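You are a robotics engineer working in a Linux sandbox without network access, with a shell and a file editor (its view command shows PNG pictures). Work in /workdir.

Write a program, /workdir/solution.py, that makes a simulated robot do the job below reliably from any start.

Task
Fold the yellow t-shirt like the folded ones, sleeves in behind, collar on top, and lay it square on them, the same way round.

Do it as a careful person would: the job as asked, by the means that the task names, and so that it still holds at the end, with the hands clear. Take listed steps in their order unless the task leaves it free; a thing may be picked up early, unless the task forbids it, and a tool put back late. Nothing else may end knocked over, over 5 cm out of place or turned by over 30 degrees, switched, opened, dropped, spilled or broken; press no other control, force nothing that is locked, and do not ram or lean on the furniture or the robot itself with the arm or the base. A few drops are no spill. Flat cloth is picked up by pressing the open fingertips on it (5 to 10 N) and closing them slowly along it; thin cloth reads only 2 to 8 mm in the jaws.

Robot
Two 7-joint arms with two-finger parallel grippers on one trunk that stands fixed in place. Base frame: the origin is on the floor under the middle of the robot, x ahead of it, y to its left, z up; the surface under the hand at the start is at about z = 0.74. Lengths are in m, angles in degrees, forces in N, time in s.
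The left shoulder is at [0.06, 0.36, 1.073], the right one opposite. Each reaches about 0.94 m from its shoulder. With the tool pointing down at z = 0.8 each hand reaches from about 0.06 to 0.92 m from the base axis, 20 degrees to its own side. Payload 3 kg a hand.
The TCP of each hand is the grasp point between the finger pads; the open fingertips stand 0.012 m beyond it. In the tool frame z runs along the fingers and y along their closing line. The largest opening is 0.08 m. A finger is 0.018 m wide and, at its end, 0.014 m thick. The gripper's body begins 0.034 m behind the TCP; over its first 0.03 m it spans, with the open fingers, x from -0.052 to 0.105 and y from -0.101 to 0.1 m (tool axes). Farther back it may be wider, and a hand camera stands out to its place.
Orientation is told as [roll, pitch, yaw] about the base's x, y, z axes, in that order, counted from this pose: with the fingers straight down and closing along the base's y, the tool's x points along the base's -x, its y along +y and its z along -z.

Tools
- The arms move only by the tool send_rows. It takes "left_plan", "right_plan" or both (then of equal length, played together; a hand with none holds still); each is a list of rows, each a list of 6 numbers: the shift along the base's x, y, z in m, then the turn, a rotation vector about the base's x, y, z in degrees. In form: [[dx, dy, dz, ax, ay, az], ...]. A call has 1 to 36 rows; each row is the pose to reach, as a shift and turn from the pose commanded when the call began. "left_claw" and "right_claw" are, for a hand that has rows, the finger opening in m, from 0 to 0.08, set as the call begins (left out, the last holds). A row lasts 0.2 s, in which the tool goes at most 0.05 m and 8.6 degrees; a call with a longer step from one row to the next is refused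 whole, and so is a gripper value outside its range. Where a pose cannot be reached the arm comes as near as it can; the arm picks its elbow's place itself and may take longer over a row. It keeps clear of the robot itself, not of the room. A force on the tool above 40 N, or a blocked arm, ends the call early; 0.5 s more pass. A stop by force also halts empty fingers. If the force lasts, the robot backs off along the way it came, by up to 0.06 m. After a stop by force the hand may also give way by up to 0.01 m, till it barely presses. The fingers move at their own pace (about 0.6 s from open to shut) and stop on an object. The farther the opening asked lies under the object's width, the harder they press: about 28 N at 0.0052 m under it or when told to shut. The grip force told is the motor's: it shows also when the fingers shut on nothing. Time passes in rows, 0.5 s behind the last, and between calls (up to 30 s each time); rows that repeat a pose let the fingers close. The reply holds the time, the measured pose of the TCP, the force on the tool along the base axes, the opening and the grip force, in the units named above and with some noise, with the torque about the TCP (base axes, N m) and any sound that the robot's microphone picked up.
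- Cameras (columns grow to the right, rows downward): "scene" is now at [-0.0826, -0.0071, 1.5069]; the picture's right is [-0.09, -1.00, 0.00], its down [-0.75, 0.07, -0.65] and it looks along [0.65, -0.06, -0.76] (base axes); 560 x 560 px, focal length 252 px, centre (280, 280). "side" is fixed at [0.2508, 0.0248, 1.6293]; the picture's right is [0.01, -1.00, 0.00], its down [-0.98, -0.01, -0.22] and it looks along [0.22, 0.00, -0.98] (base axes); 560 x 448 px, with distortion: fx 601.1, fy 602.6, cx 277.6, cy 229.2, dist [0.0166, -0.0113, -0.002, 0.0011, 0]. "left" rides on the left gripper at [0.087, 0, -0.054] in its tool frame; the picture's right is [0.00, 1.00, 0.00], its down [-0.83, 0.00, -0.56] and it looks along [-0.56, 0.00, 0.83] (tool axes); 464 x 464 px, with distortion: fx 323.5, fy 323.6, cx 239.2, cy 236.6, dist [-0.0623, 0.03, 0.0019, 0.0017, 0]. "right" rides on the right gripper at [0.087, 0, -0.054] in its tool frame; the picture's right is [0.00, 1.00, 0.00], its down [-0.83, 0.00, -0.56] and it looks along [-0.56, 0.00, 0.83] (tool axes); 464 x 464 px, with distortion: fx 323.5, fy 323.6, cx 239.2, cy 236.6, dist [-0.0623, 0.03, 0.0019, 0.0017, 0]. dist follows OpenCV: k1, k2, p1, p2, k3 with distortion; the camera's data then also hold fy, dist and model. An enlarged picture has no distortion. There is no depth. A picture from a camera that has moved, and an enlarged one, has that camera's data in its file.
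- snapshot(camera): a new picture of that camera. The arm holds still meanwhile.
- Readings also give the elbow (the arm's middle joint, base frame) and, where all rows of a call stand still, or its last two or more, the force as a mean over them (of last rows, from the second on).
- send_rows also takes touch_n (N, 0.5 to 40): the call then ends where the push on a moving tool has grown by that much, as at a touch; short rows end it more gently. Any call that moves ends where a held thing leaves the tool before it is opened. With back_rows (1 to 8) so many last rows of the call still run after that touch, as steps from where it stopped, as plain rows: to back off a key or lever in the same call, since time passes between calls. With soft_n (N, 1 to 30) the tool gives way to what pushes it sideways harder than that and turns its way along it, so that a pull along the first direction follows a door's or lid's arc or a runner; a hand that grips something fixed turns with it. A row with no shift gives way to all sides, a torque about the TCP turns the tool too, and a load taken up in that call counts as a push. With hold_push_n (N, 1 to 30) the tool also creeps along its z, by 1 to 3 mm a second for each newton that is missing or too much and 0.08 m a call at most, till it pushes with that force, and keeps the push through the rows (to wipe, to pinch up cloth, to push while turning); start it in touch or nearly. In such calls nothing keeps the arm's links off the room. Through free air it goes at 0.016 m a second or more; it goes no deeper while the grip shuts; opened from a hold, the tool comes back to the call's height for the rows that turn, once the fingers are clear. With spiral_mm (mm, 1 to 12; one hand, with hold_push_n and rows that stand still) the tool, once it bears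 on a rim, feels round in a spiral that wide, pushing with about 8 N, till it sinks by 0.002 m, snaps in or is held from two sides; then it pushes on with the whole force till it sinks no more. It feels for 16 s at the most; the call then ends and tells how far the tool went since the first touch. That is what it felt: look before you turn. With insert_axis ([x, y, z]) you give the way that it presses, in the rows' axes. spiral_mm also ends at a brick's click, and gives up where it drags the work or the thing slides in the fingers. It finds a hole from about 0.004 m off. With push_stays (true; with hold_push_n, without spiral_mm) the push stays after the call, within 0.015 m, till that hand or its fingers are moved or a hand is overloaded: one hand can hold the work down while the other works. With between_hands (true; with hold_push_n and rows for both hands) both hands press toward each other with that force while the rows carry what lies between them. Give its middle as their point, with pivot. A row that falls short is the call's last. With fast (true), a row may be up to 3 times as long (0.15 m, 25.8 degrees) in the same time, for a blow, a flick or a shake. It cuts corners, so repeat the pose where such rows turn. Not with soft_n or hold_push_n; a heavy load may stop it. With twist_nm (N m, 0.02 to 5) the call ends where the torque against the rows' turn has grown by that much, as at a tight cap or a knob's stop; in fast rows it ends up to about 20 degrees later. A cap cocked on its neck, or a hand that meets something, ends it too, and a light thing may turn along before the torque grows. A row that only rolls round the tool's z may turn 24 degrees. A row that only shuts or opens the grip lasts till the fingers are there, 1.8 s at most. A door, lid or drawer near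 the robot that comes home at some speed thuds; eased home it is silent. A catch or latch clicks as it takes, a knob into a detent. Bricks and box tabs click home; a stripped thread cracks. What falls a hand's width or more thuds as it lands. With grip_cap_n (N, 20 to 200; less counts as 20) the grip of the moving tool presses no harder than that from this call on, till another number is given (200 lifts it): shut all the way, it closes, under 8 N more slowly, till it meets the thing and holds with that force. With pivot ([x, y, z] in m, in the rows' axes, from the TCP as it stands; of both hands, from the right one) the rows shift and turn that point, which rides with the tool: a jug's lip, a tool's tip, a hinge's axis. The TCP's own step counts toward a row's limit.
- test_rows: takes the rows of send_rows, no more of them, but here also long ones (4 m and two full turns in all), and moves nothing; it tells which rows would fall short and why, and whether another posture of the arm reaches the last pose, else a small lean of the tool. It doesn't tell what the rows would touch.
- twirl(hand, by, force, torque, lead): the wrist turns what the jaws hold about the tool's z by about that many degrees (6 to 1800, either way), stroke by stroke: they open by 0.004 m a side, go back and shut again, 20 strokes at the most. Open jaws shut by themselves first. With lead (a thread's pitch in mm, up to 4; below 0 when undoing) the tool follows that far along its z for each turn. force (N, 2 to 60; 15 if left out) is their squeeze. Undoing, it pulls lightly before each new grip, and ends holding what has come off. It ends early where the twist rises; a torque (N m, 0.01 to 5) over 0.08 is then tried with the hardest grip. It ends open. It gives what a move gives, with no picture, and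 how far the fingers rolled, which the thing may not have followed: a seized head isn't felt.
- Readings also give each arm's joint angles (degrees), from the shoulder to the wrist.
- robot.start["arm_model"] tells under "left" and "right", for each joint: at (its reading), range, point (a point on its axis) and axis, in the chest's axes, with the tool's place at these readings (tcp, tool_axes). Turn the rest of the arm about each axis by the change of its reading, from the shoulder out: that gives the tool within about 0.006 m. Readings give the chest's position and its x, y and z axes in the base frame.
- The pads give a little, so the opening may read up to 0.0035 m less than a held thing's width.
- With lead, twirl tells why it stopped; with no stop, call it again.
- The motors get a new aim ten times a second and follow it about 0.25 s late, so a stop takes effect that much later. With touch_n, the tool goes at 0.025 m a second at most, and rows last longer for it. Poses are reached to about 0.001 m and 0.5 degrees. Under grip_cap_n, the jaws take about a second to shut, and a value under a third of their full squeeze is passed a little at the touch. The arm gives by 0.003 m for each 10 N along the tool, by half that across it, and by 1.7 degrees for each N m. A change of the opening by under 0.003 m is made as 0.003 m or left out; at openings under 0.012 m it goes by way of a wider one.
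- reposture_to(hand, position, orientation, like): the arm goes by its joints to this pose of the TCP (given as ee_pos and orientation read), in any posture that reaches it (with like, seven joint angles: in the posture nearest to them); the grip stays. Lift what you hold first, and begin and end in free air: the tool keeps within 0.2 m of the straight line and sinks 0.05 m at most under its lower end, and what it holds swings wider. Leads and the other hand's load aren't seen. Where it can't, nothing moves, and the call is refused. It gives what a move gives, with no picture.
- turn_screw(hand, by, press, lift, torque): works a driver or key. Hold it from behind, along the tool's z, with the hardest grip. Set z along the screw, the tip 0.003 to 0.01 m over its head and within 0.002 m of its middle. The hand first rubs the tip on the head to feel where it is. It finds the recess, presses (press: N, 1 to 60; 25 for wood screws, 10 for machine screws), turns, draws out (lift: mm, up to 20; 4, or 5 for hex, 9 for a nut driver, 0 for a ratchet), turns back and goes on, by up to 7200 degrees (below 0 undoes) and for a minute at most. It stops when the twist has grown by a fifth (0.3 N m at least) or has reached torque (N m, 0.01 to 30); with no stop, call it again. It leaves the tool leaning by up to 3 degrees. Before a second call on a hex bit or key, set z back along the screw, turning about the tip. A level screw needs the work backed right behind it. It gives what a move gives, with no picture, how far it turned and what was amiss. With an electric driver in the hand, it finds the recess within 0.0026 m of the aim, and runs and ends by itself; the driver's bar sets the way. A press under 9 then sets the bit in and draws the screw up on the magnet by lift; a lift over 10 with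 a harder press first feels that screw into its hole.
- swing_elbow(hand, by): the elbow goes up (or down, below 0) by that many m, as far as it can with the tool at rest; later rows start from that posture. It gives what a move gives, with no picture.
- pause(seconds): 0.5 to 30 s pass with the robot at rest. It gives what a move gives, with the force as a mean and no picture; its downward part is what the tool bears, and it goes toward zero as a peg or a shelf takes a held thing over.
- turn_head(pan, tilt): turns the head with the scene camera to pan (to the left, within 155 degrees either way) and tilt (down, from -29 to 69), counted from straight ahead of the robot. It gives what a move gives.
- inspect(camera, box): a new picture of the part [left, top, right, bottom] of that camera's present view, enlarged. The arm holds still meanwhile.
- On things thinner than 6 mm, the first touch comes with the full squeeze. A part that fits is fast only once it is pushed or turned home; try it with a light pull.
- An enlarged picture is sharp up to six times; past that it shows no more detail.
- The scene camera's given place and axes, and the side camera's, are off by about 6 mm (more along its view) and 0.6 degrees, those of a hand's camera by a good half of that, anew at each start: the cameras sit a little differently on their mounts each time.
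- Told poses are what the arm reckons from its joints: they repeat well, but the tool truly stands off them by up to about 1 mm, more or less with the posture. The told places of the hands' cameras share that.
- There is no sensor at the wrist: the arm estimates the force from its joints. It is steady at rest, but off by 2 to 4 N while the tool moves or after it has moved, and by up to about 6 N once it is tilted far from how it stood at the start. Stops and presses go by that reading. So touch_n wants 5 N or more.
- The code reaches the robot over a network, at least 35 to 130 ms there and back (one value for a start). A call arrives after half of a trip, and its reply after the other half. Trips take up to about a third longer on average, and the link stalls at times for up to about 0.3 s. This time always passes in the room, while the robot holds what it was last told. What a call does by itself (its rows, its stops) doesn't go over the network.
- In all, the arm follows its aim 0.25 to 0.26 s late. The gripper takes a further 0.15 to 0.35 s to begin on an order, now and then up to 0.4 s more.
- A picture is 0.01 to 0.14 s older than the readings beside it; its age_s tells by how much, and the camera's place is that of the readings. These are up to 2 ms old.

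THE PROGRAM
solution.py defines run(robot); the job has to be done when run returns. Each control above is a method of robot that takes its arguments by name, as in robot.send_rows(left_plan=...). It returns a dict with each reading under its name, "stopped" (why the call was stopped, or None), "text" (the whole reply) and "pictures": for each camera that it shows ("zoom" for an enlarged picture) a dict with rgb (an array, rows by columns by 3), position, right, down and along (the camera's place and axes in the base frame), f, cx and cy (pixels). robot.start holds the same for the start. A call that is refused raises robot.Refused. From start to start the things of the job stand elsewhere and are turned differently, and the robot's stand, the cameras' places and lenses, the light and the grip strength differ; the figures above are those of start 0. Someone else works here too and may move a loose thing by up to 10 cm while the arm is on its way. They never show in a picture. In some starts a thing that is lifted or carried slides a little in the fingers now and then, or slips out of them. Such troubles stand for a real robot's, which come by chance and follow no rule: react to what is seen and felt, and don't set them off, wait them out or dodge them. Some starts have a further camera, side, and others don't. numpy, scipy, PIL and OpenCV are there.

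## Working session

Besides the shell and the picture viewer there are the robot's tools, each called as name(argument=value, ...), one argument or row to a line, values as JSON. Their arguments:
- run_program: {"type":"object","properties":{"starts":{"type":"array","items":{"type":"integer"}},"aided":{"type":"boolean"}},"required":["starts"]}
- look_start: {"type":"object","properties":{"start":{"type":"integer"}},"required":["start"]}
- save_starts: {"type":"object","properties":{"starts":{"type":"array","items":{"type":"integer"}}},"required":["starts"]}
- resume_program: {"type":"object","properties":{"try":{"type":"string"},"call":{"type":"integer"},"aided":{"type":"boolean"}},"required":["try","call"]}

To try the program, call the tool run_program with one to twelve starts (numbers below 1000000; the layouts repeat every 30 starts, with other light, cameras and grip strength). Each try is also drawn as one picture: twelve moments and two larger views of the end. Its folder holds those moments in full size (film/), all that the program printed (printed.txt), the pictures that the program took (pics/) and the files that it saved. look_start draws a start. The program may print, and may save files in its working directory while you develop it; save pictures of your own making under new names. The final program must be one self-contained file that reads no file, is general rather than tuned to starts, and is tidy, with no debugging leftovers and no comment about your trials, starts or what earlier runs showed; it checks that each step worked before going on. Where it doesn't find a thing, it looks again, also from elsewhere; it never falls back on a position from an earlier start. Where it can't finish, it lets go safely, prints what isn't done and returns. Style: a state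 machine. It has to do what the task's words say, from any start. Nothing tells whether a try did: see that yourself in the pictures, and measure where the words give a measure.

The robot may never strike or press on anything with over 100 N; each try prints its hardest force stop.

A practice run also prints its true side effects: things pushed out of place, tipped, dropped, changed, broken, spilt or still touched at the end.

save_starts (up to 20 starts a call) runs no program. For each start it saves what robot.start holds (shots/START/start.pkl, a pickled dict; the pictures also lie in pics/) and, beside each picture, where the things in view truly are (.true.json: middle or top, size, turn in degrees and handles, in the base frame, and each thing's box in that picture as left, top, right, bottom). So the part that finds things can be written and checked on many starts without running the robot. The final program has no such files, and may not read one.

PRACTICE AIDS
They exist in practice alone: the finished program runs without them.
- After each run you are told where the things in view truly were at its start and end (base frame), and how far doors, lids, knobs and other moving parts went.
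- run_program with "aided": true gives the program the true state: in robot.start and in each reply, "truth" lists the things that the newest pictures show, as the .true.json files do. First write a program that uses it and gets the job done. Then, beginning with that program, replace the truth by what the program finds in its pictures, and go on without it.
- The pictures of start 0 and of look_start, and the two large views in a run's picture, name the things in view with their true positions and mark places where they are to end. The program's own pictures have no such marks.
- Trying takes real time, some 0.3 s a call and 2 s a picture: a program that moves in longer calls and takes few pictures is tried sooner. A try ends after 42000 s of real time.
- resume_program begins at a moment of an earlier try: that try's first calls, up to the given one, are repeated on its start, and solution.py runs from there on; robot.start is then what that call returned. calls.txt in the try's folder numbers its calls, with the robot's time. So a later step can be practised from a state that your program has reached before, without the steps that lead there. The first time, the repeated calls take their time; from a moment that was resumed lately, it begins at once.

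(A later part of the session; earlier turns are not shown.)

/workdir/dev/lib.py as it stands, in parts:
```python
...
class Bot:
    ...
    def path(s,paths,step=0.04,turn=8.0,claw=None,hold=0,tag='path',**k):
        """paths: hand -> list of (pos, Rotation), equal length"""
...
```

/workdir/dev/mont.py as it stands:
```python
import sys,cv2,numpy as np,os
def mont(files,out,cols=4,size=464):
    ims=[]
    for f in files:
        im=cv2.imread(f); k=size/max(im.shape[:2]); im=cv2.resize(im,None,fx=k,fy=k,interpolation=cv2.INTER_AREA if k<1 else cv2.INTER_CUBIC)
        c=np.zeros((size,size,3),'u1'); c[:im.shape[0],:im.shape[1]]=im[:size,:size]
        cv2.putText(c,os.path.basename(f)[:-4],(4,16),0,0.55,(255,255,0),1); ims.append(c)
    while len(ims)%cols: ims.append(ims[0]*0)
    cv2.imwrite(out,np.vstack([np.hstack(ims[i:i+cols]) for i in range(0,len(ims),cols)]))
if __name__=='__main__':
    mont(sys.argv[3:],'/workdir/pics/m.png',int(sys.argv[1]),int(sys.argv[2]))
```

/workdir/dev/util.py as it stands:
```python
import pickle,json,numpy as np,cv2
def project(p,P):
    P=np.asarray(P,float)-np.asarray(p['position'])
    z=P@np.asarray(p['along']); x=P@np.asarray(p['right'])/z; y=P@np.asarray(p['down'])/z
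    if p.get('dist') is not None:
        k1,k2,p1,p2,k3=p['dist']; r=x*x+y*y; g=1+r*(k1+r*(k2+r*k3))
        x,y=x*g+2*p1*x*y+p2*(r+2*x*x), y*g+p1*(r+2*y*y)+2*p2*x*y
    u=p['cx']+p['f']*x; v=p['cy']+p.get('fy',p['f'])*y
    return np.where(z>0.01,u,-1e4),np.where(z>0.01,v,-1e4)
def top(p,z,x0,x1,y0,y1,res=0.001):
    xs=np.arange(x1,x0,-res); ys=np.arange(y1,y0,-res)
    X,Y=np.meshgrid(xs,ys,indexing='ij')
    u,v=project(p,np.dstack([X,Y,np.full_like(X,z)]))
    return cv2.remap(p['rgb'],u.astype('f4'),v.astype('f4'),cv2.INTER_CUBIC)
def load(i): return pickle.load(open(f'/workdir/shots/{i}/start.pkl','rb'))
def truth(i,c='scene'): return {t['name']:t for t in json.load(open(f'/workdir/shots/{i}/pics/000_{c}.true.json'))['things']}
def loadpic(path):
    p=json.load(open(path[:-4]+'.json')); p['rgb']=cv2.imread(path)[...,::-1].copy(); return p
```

View /workdir/pics/m.png

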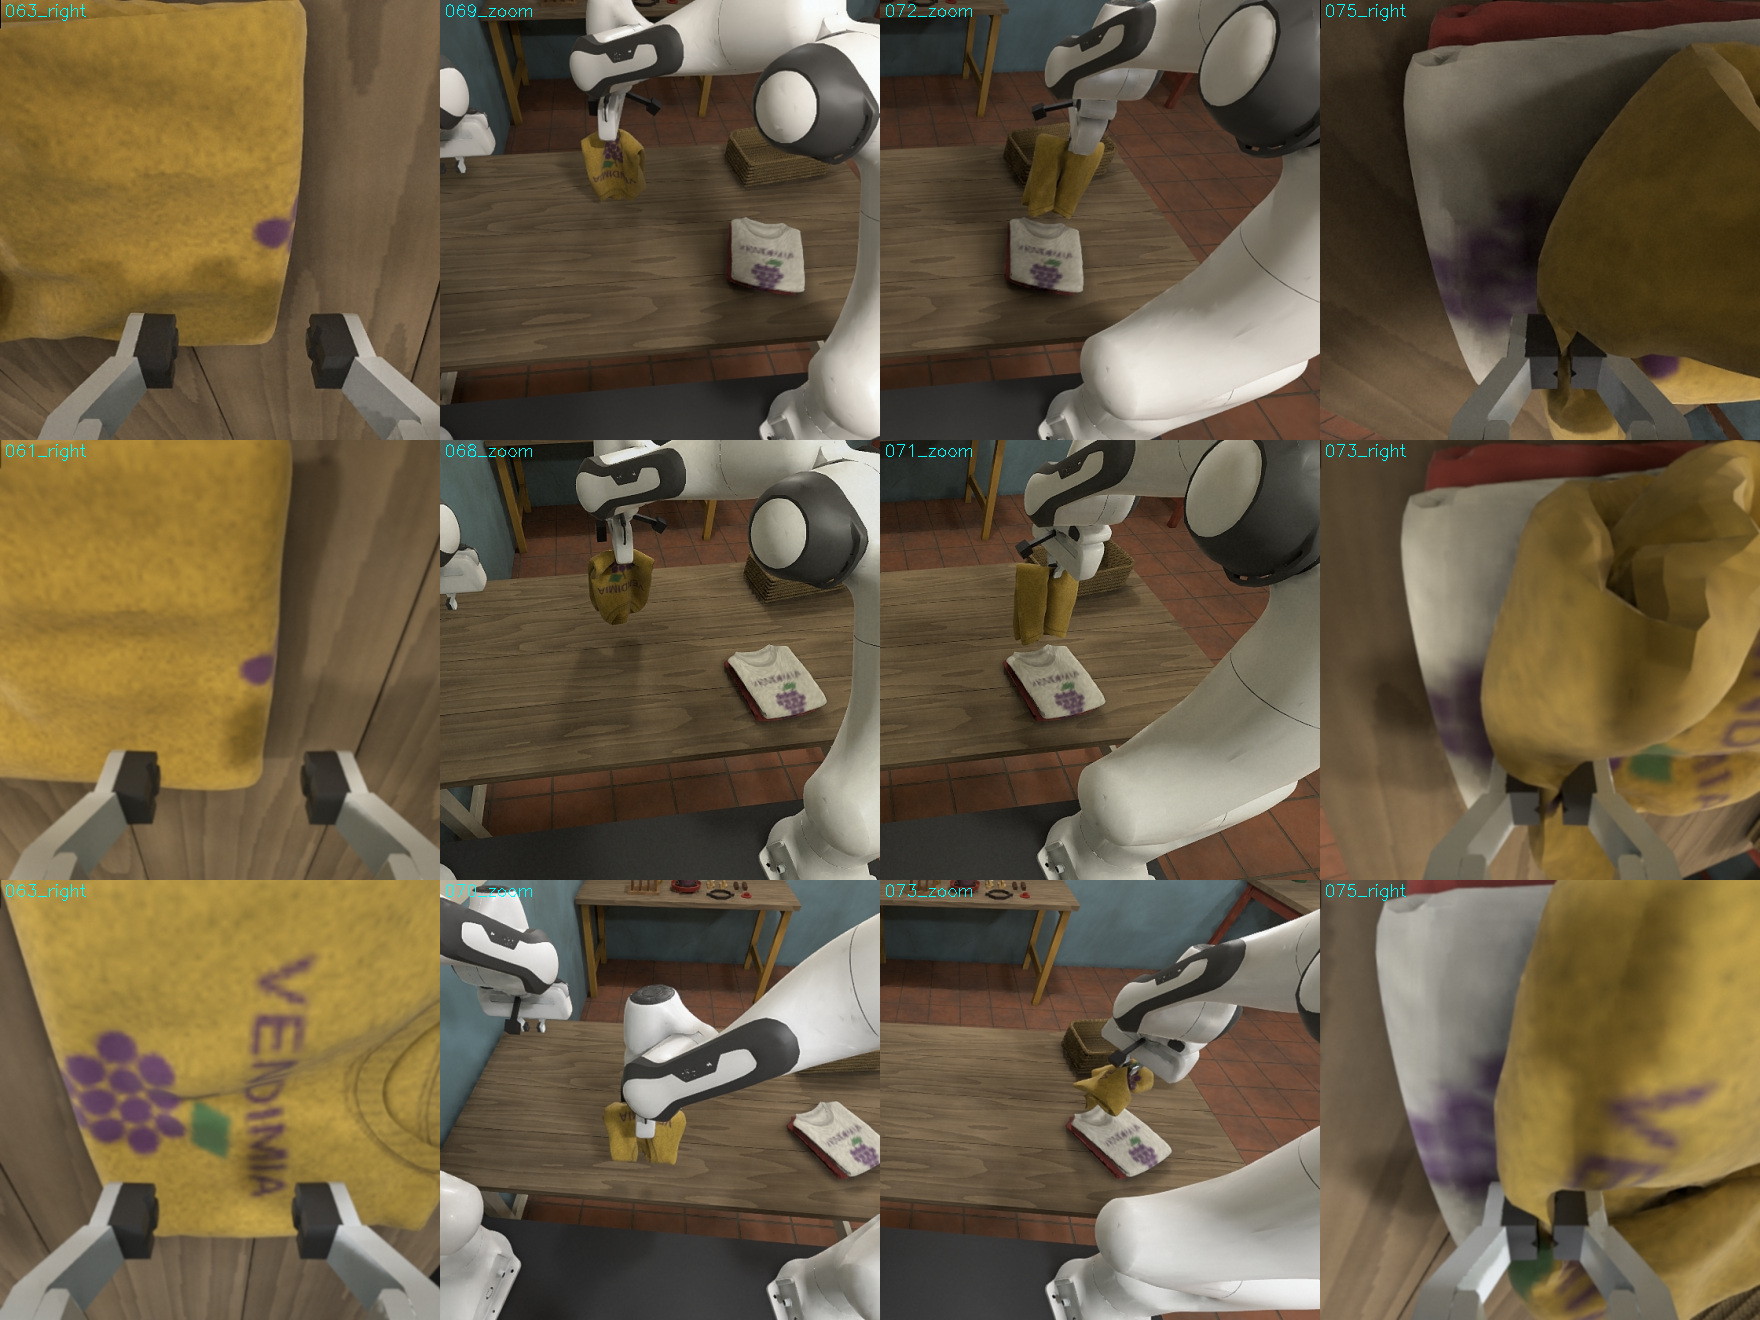

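View /workdir/runs/009_start0/film.png

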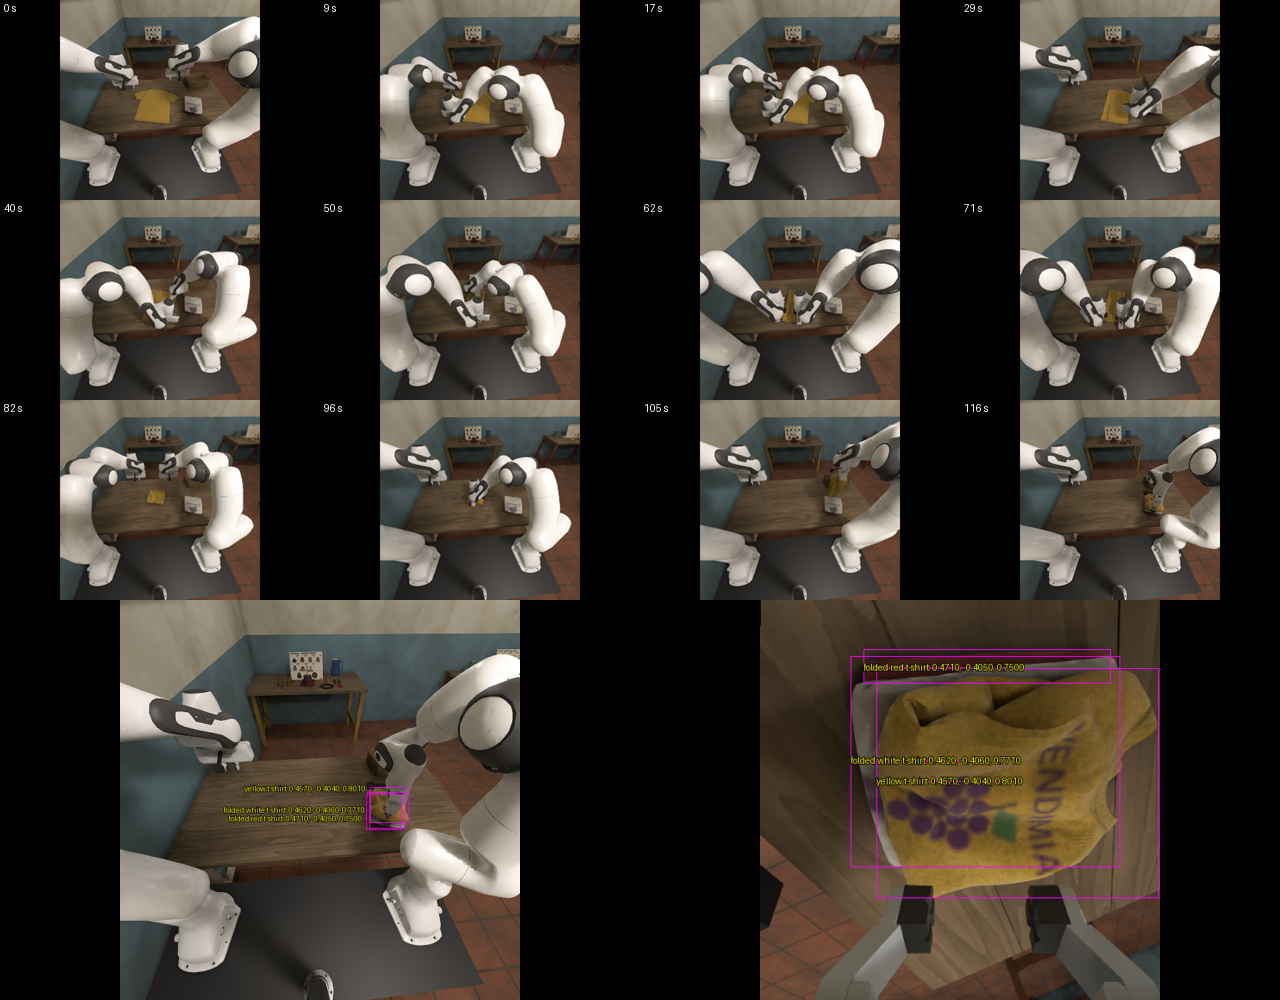

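```bash
cd /workdir && python3 - <<'E'
import cv2,numpy as np
ims=[]
for s in (0,1,2,3,4,9):
    im=cv2.imread(f'runs/009_start{s}/film.png'); print(im.shape)
    ims.append(im)
E
grep -h TRUTH runs/009_start{0,2,9}/log.txt
```

```text
(1000, 1280, 3)
(1000, 1280, 3)
(1000, 1280, 3)
(1000, 1280, 3)
(1000, 1280, 3)
(1000, 1280, 3)
TRUTH start [[-0.005, -0.173], [-0.004, 0.159], [0.343, 0.244], [0.341, -0.261], [0.429, -0.008]] top 0.748 open 1.0
TRUTH folded [[-0.011, -0.157], [0.001, 0.03], [0.346, -0.043], [0.334, -0.252], [0.426, -0.001]] top 0.761 open 0.8
TRUTH folded [[-0.0, -0.059], [0.005, 0.001], [0.349, -0.062], [0.345, 0.028], [0.428, -0.019]] top 0.768 open 0.55
TRUTH half [[0.428, -0.048], [0.424, 0.02], [0.334, -0.057], [0.333, 0.033], [0.415, -0.017]] top 0.778 open 0.28
TRUTH start [[-0.01, -0.161], [-0.011, 0.171], [0.336, 0.257], [0.335, -0.247], [0.423, 0.005]] top 0.748 open 1.0
TRUTH folded [[-0.012, -0.145], [-0.004, 0.056], [0.332, -0.044], [0.332, -0.234], [0.422, 0.018]] top 0.761 open 0.78
TRUTH folded [[-0.005, -0.043], [-0.003, 0.025], [0.334, -0.069], [0.334, 0.043], [0.422, -0.003]] top 0.767 open 0.53
TRUTH half [[0.414, -0.052], [0.408, 0.062], [0.317, -0.064], [0.323, 0.047], [0.407, -0.004]] top 0.776 open 0.27
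TRUTH start [[0.005, -0.178], [0.004, 0.155], [0.35, 0.242], [0.35, -0.261], [0.44, -0.01]] top 0.75 open 1.0
TRUTH folded [[-0.003, -0.163], [0.013, 0.007], [0.357, -0.031], [0.339, -0.254], [0.429, -0.002]] top 0.767 open 0.78
TRUTH folded [[0.019, -0.037], [0.023, -0.003], [0.368, -0.044], [0.374, 0.026], [0.438, -0.015]] top 0.768 open 0.53
TRUTH half [[0.428, -0.022], [0.406, 0.031], [0.347, -0.044], [0.35, 0.028], [0.419, -0.016]] top 0.783 open 0.27
TRUTH end [[0.065, 0.008], [0.066, -0.038], [0.023, 0.044], [0.019, -0.026], [0.094, -0.001]] top 0.827 open 0.26
```

```bash
cd /workdir && python3 - <<'E'
import cv2,numpy as np
ims=[]
for s in (0,1,2,3,4,9):
    im=cv2.imread(f'runs/009_start{s}/film.png')[600:,760:1160].copy(); cv2.putText(im,str(s),(5,20),0,0.7,(255,255,0),2)
    ims.append(im)
cv2.imwrite('pics/m.png',np.vstack([np.hstack(ims[:3]),np.hstack(ims[3:])]))
E
tail -42 runs/009_start1/log.txt | cut -c1-230
```

```text
#31 send t=66.9 w=705 left_c=0.034 right_=0.034 | l [0.701,0.112,0.825] [0,0,-88] Fz=-0.2 gap=33.9 g=0 E=[0.32,0.29,1.25] | r [0.703,-0.071,0.825] [0,0,92] Fz=-0.4 gap=34.3 g=0 E=[0.33,-0.28,1.23] 
#32 snapshot {'camera': 'left'}
closeup left [0.01  0.017] 0.987 lens [[-0.003, -0.0073], [-0.0028, -0.0066]]
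#33 snapshot {'camera': 'right'}
closeup right [0.011 0.   ] 0.99 lens [[-0.0001, 0.0018], [0.0003, 0.0012], [0.001, 0.0021]]
#34 send t=68.1 w=715 | l [0.711,0.129,0.762] [0,0,-88] Fz=0.7 gap=33.9 g=0 E=[0.35,0.29,1.21] | r [0.714,-0.071,0.761] [0,0,92] Fz=-1.3 gap=34.3 g=0 E=[0.35,-0.27,1.19] 
#35 send t=70.1 w=750 hold_p=7.0 | l [0.712,0.129,0.756] [0,0,-88] Fz=7.3 gap=34.2 g=0 E=[0.35,0.29,1.21] | r [0.716,-0.071,0.756] [0,0,92] Fz=5.4 gap=33.9 g=0 E=[0.35,-0.27,1.18] 
#36 send t=71.4 w=775 hold_p=7.0 left_c=0.0 right_=0.0 | l [0.711,0.129,0.756] [0,0,-88] Fz=6.8 gap=2.7 g=35 E=[0.35,0.29,1.21] | r [0.715,-0.07,0.756] [0,0,92] Fz=6.6 gap=2.5 g=35 E=[0.35,-0.27,1.19] 
PINCH [0.0027, 0.0025]
#37 send t=73.5 w=811 | l [0.534,0.124,0.886] [4,-11,-89] Fz=-0.8 gap=2.7 g=36 E=[0.2,0.33,1.36] | r [0.542,-0.079,0.883] [-4,-12,93] Fz=-0.5 gap=2.4 g=35 E=[0.23,-0.32,1.35] 
#38 snapshot {'camera': 'left'}
#39 send t=75.5 w=850 | l [0.361,0.117,0.783] [16,-12,-91] Fz=-0.6 gap=2.7 g=35 E=[0.23,0.26,1.33] | r [0.373,-0.083,0.782] [-16,-11,95] Fz=0.1 gap=2.4 g=35 E=[0.21,-0.23,1.34] 
#40 snapshot {'camera': 'left'}
#41 send t=76.5 w=868 left_c=0.024 right_=0.024 | l [0.361,0.117,0.783] [16,-12,-91] Fz=-1.0 gap=23.7 g=0 E=[0.23,0.26,1.33] | r [0.373,-0.083,0.782] [-16,-11,95] Fz=-0.2 gap=24.4 g=0 E=[0.21,-0.23,1.33] 
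#42 send t=79.1 w=900 | l [0.295,0.114,0.834] [16,-12,-91] Fz=-1.9 gap=23.7 g=0 E=[0.14,0.28,1.38] | r [0.306,-0.085,0.834] [-16,-12,95] Fz=0.5 gap=24.4 g=0 E=[0.13,-0.27,1.38] 
#43 send t=80.7 w=903 | l [0.296,0.127,0.839] [11,-12,-70] Fz=-0.1 gap=23.7 g=0 E=[0.11,0.28,1.38] | r [0.306,-0.103,0.839] [-10,-12,74] Fz=-0.8 gap=24.4 g=0 E=[0.1,-0.26,1.38] 
#44 repo t=83.3 w=909 hand=left | l [0.53,0.301,1.031] [0,0,0] Fz=-0.6 gap=23.7 g=0 E=[0.09,0.36,1.4] 
#45 repo t=86.1 w=914 hand=right | r [0.53,-0.3,1.03] [0,0,0] Fz=-0.5 gap=24.4 g=0 E=[0.09,-0.36,1.4] 
#46 inspect {'camera': 'scene', 'box': [218, 213, 358, 353]}
TRUTH half [[0.023, -0.052], [0.023, 0.049], [0.133, 0.077], [0.15, -0.049], [0.024, -0.003]] top 0.779 open 0.3
#47 send t=89.4 w=921 | r [0.414,-0.089,1.0] [0,0,92] Fz=0.0 gap=24.4 g=0 E=[0.07,-0.34,1.4] 
#48 snapshot {'camera': 'right'}
#49 send t=91.0 w=925 right_=0.045 | r [0.449,0.017,0.83] [0,0,92] Fz=-2.0 gap=45.4 g=0 E=[0.22,-0.24,1.33] 
#50 snapshot {'camera': 'right'}
closeup right [0.    0.002] 0.865 lens [[-0.0001, 0.0018], [0.0003, 0.0012], [0.001, 0.0021], [0.0009, 0.0015]]
#51 send t=92.0 w=933 | r [0.449,0.019,0.771] [0,0,92] Fz=0.3 gap=45.4 g=0 E=[0.24,-0.21,1.3] 
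#52 send t=94.0 w=973 hold_p=7.0 | r [0.45,0.019,0.758] [0,0,92] Fz=5.4 gap=45.4 g=0 E=[0.25,-0.21,1.29] 
#53 send t=95.9 w=1018 hold_p=7.0 right_=0.0 | r [0.45,0.02,0.758] [-1,0,92] Fz=6.8 gap=8.3 g=29 E=[0.25,-0.21,1.29] 
PINCH [0.0083]
#54 send t=98.3 w=1073 | r [0.353,0.015,0.955] [0,0,92] Fz=-2.5 gap=7.8 g=28 E=[0.1,-0.3,1.39] 
#55 inspect {'camera': 'scene', 'box': [150, 120, 450, 420]}
#56 send t=103.5 w=1217 | r [0.533,-0.48,0.958] [0,0,-57] Fz=-1.7 gap=5.3 g=35 E=[0.14,-0.38,1.39] 
#57 inspect {'camera': 'scene', 'box': [260, 120, 560, 420]}
#58 send t=107.0 w=1305 | r [0.401,-0.568,0.817] [20,0,-57] Fz=-0.4 gap=5.2 g=35 E=[0.18,-0.42,1.37] 
#59 snapshot {'camera': 'right'}
#60 send t=108.2 w=1336 right_=0.035 | r [0.4,-0.568,0.817] [20,0,-57] Fz=-1.0 gap=35.1 g=0 E=[0.18,-0.42,1.37] 
#61 send t=109.9 w=1366 | r [0.39,-0.574,0.875] [20,0,-57] Fz=-0.2 gap=35.1 g=0 E=[0.11,-0.4,1.39] 
#62 send t=111.5 w=1369 | r [0.41,-0.443,1.031] [0,0,-57] Fz=-0.5 gap=35.1 g=0 E=[-0.02,-0.3,1.38] 
#63 snapshot {'camera': 'right'}
#64 repo t=113.2 w=1372 hand=right | r [0.53,-0.299,1.03] [0,0,0] Fz=-1.9 gap=35.1 g=0 E=[0.09,-0.36,1.4] 
#65 inspect {'camera': 'scene', 'box': [280, 170, 500, 390]}
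TRUTH end [[0.067, 0.023], [0.051, -0.014], [-0.045, -0.069], [-0.055, 0.061], [0.031, -0.03]] top 0.837 open 0.17
```

View /workdir/pics/m.png

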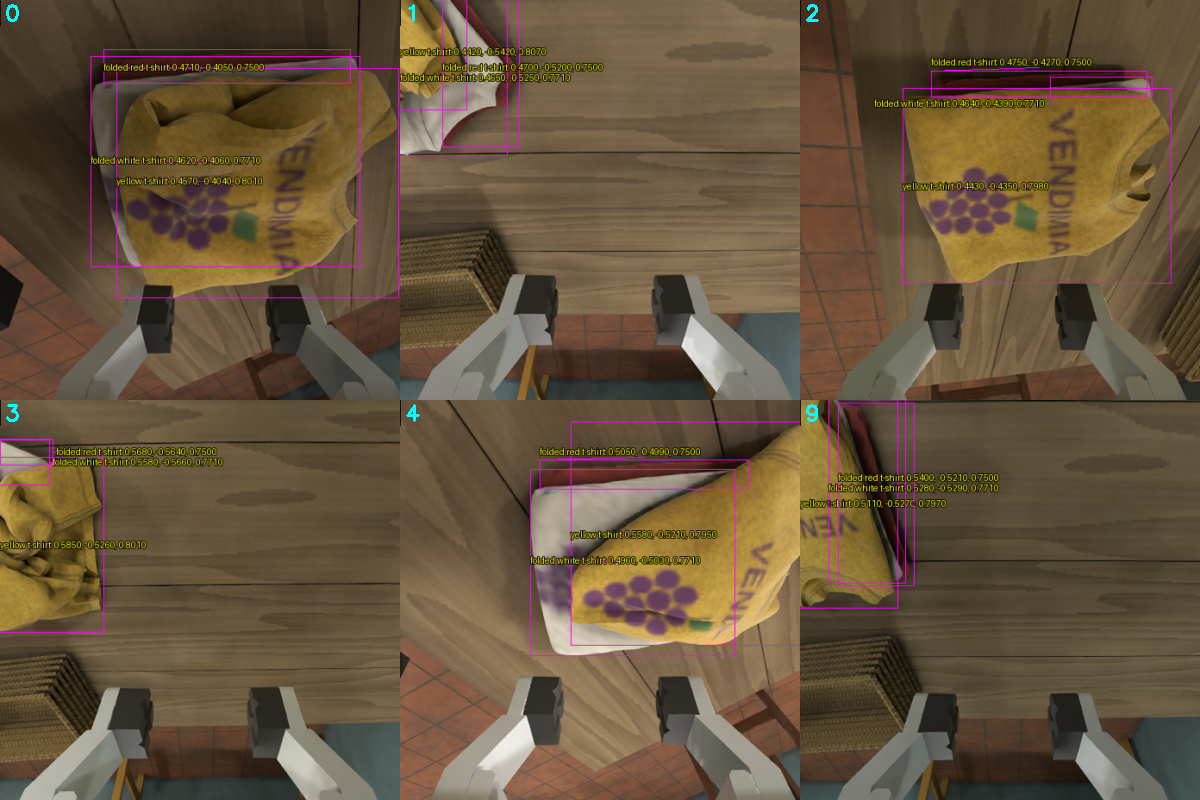

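```bash
cd /workdir && python3 dev/mont.py 4 440 runs/009_start9/pics/0{63_right,69_zoom,72_zoom,74_right,79_right,81_zoom}.png runs/009_start2/film/1[01]*.png; tail -16 runs/009_start2/log.txt | cut -c1-260; tail -18 runs/009_start9/log.txt | cut -c1-260
```

```text
#49 send t=83.1 w=809 right_=0.05 | r [0.564,-0.076,0.829] [0,0,91] Fz=0.0 gap=49.8 g=0 E=[0.26,-0.28,1.32] 
#50 snapshot {'camera': 'right'}
closeup right [ 0.001 -0.001] 0.991 lens [[-0.0008, -0.0011], [-0.0009, -0.0011], [-0.001, -0.0008]]
#51 send t=84.3 w=818 | r [0.565,-0.077,0.773] [0,0,92] Fz=-0.8 gap=49.8 g=0 E=[0.29,-0.26,1.29] 
#52 send t=86.3 w=862 hold_p=7.0 | r [0.565,-0.077,0.759] [-1,0,92] Fz=5.8 gap=49.8 g=0 E=[0.29,-0.26,1.28] 
#53 send t=92.1 w=1017 hold_p=7.0 right_=0.0 | r [0.567,-0.077,0.76] [0,0,92] Fz=6.8 gap=8.6 g=16 E=[0.29,-0.26,1.28] 
PINCH [0.0086]
#54 send t=94.7 w=1078 | r [0.7,-0.074,1.005] [1,0,92] Fz=-3.0 gap=8.3 g=15 E=[0.28,-0.28,1.3] 
#55 inspect {'camera': 'scene', 'box': [150, 120, 450, 420]}
#56 send t=100.9 w=1226 | r [0.592,-0.419,1.009] [0,0,-81] Fz=-1.6 gap=7.3 g=13 E=[0.15,-0.37,1.39] 
#57 inspect {'camera': 'scene', 'box': [260, 120, 560, 420]}
#58 send t=105.1 w=1341 | r [0.385,-0.451,0.816] [20,0,-81] Fz=0.1 gap=7.6 g=12 E=[0.18,-0.36,1.38] 
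#59 snapshot {'camera': 'right'}
#60 send t=106.5 w=1378 right_=0.035 | r [0.385,-0.451,0.816] [20,0,-81] Fz=-0.7 gap=35.6 g=0 E=[0.18,-0.36,1.38] 
#61 send t=109.6 w=1421 | r [0.333,-0.46,0.876] [20,0,-81] Fz=-1.2 gap=35.6 g=0 E=[0.06,-0.47,1.38] 
#62 send t=111.1 w=1423 | r [0.387,-0.404,0.946] [11,0,-81] Fz=-1.9 gap=35.6 g=0 E=[0.11,-0.42,1.39] 
closeup right [-0.001 -0.002] 0.994 lens [[0.0017, -0.0057], [0.0017, -0.0052], [0.0012, -0.0049]]
#51 send t=98.2 w=1237 | r [0.558,0.042,0.772] [0,0,103] Fz=0.8 gap=60.2 g=0 E=[0.3,-0.22,1.25] 
#52 send t=100.2 w=1285 hold_p=7.0 | r [0.558,0.042,0.76] [0,0,103] Fz=5.0 gap=59.8 g=0 E=[0.3,-0.22,1.24] 
#53 send t=102.8 w=1348 hold_p=7.0 right_=0.0 | r [0.559,0.043,0.76] [-1,0,103] Fz=5.2 gap=8.5 g=33 E=[0.3,-0.22,1.24] 
PINCH [0.0085]
#54 send t=105.6 w=1411 | r [0.674,0.068,0.983] [0,0,103] Fz=-0.7 gap=8.2 g=33 E=[0.3,-0.22,1.25] 
#55 inspect {'camera': 'scene', 'box': [150, 120, 450, 420]}
#56 send t=112.5 w=1626 | r [0.653,-0.518,0.988] [0,0,-85] Fz=-2.0 gap=7.5 g=31 E=[0.23,-0.38,1.35] 
#57 inspect {'camera': 'scene', 'box': [260, 120, 560, 420]}
#58 send t=116.2 w=1706 | r [0.466,-0.534,0.816] [30,0,-85] Fz=-1.6 gap=7.5 g=30 E=[0.21,-0.41,1.36] 
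#59 snapshot {'camera': 'right'}
#60 send t=121.9 w=1815 right_=0.035 | r [0.466,-0.534,0.816] [30,0,-85] Fz=-2.8 gap=35.4 g=0 E=[0.21,-0.41,1.36] 
#61 send t=123.8 w=1848 | r [0.454,-0.535,0.876] [30,0,-85] Fz=-3.1 gap=35.4 g=0 E=[0.15,-0.39,1.39] 
#62 send t=125.8 w=1857 | r [0.519,-0.43,1.029] [0,0,-85] Fz=-1.1 gap=35.4 g=0 E=[0.08,-0.33,1.4] 
#63 snapshot {'camera': 'right'}
#64 repo t=128.2 w=1861 hand=right | r [0.53,-0.3,1.03] [0,0,0] Fz=-0.7 gap=35.4 g=0 E=[0.09,-0.36,1.4] 
#65 inspect {'camera': 'scene', 'box': [280, 170, 500, 390]}
TRUTH end [[0.065, 0.008], [0.066, -0.038], [0.023, 0.044], [0.019, -0.026], [0.094, -0.001]] top 0.827 open 0.26
```

View /workdir/pics/m.png

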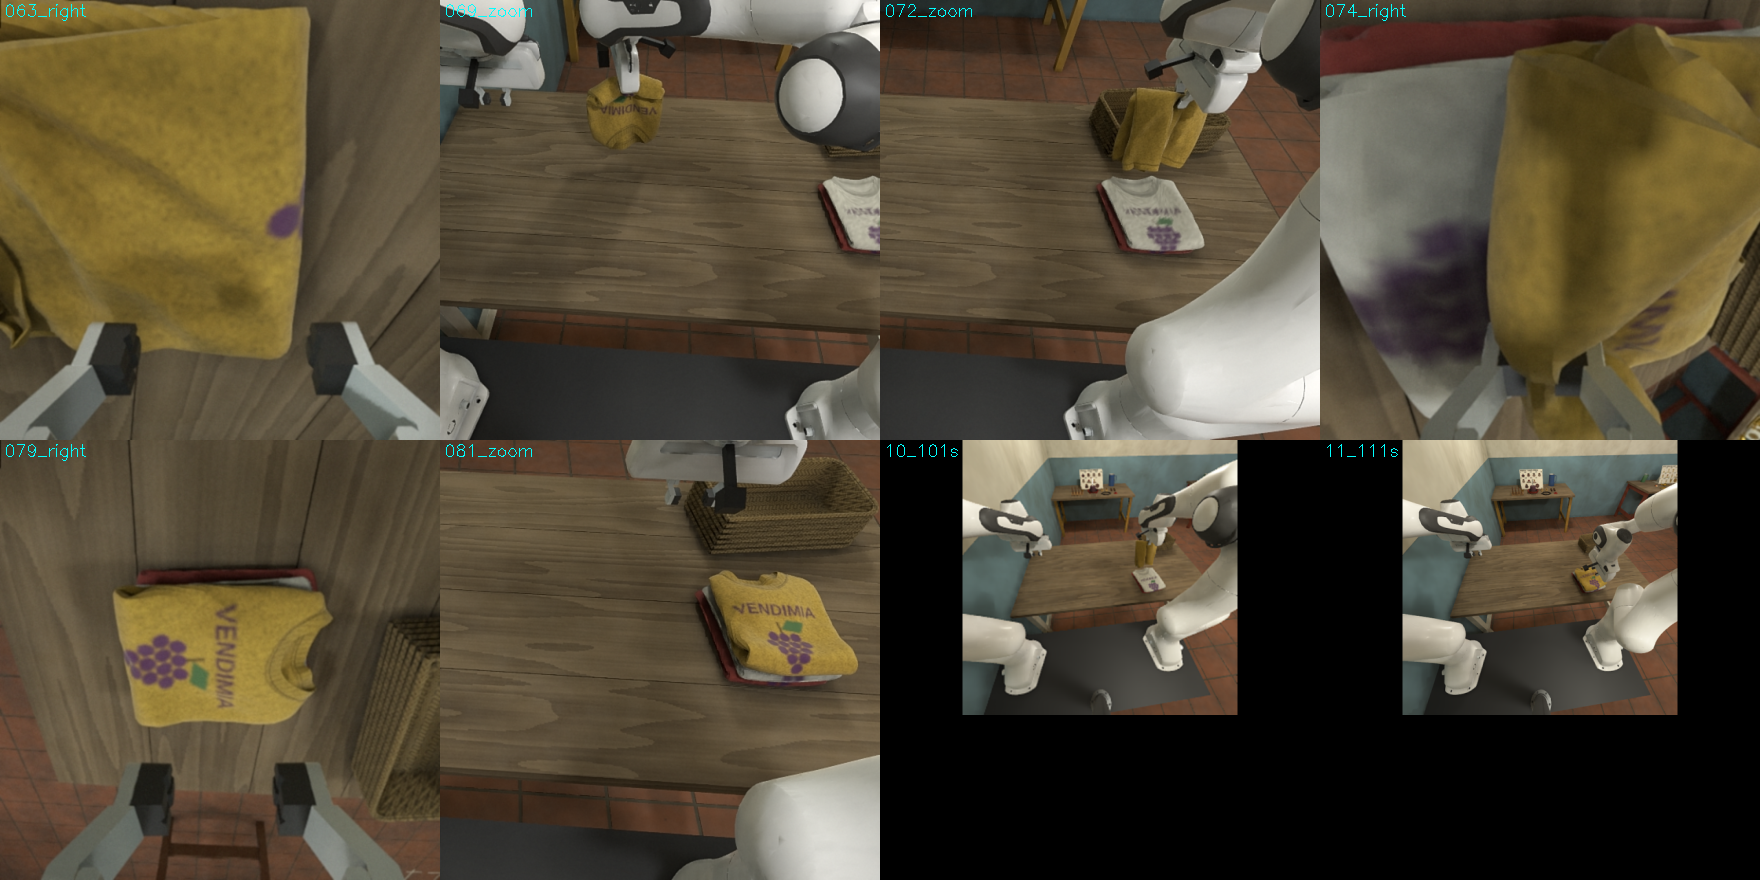

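```bash
cd /workdir && python3 dev/mont.py 4 440 runs/009_start1/pics/0{49_left,51_left,59_zoom,61_right}.png runs/009_start2/pics/0{46_left,48_left,56_zoom,59_right}.png 2>&1 | tail -1; python3 - <<'E'
import sys; sys.path.insert(0,'dev')
from util import *
for i in range(30):
    T={}
    for c in ('scene','side','left','right'):
        try: T.update(truth(i,c))
        except Exception: pass
    w=T.get('folded white t-shirt'); b=[t for n,t in T.items() if 'basket' in n]; y=T['yellow t-shirt']
    print(i, np.round(w['centre'][:2],2).tolist() if w else None, round(w['yaw']+90) if w else '', 'basket', (np.round(b[0]['centre'][:2],2).tolist(), round(b[0]['yaw'])) if b else None, end=' || ' if i%2==0 else '\n')
print(y); print(b)
E
```

```text
0 [0.46, -0.41] -18 basket None || 1 [0.46, -0.52] 33 basket None
2 [0.46, -0.44] 9 basket None || 3 [0.56, -0.57] -18 basket None
4 [0.5, -0.5] -27 basket None || 5 [0.45, -0.44] 11 basket None
6 [0.46, -0.5] 28 basket None || 7 [0.42, -0.55] 16 basket None
8 [0.46, -0.55] -14 basket None || 9 [0.53, -0.53] 5 basket None
10 [0.46, -0.48] 24 basket None || 11 [0.49, -0.55] -13 basket None
12 [0.54, -0.37] 29 basket None || 13 [0.45, -0.56] 23 basket None
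14 [0.44, -0.58] -15 basket None || 15 [0.45, -0.52] 17 basket None
16 [0.5, -0.56] 9 basket None || 17 [0.55, -0.44] -7 basket None
18 [0.46, -0.47] 16 basket None || 19 [0.47, -0.52] 12 basket None
20 [0.53, -0.58] -26 basket None || 21 [0.48, -0.32] -2 basket None
22 [0.53, -0.46] 10 basket None || 23 [0.4, -0.39] -6 basket None
24 [0.49, -0.42] -25 basket None || 25 [0.5, -0.51] 13 basket None
26 [0.55, -0.47] -27 basket ([0.84, -0.62], -82) || 27 [0.58, -0.48] 11 basket None
28 [0.49, -0.44] -23 basket None || 29 [0.55, -0.6] 26 basket None
{'name': 'yellow t-shirt', 'centre': [0.54, -0.05, 0.742], 'corners': [[0.272, 0.049, 0.742], [0.361, -0.272, 0.742], [0.718, -0.263, 0.743], [0.584, 0.224, 0.743]], 'top_z': 0.748, 'own_corners': [[0.361, -0.272, 0.742], [0.272, 0.049, 0.742], [0.584, 0.224, 0.743], [0.718, -0.263, 0.743]], 'lies_open': 1.0, 'neck': [0.735, 0.004, 0.742], 'box': [256, -5, 483, 244]}
[]
```

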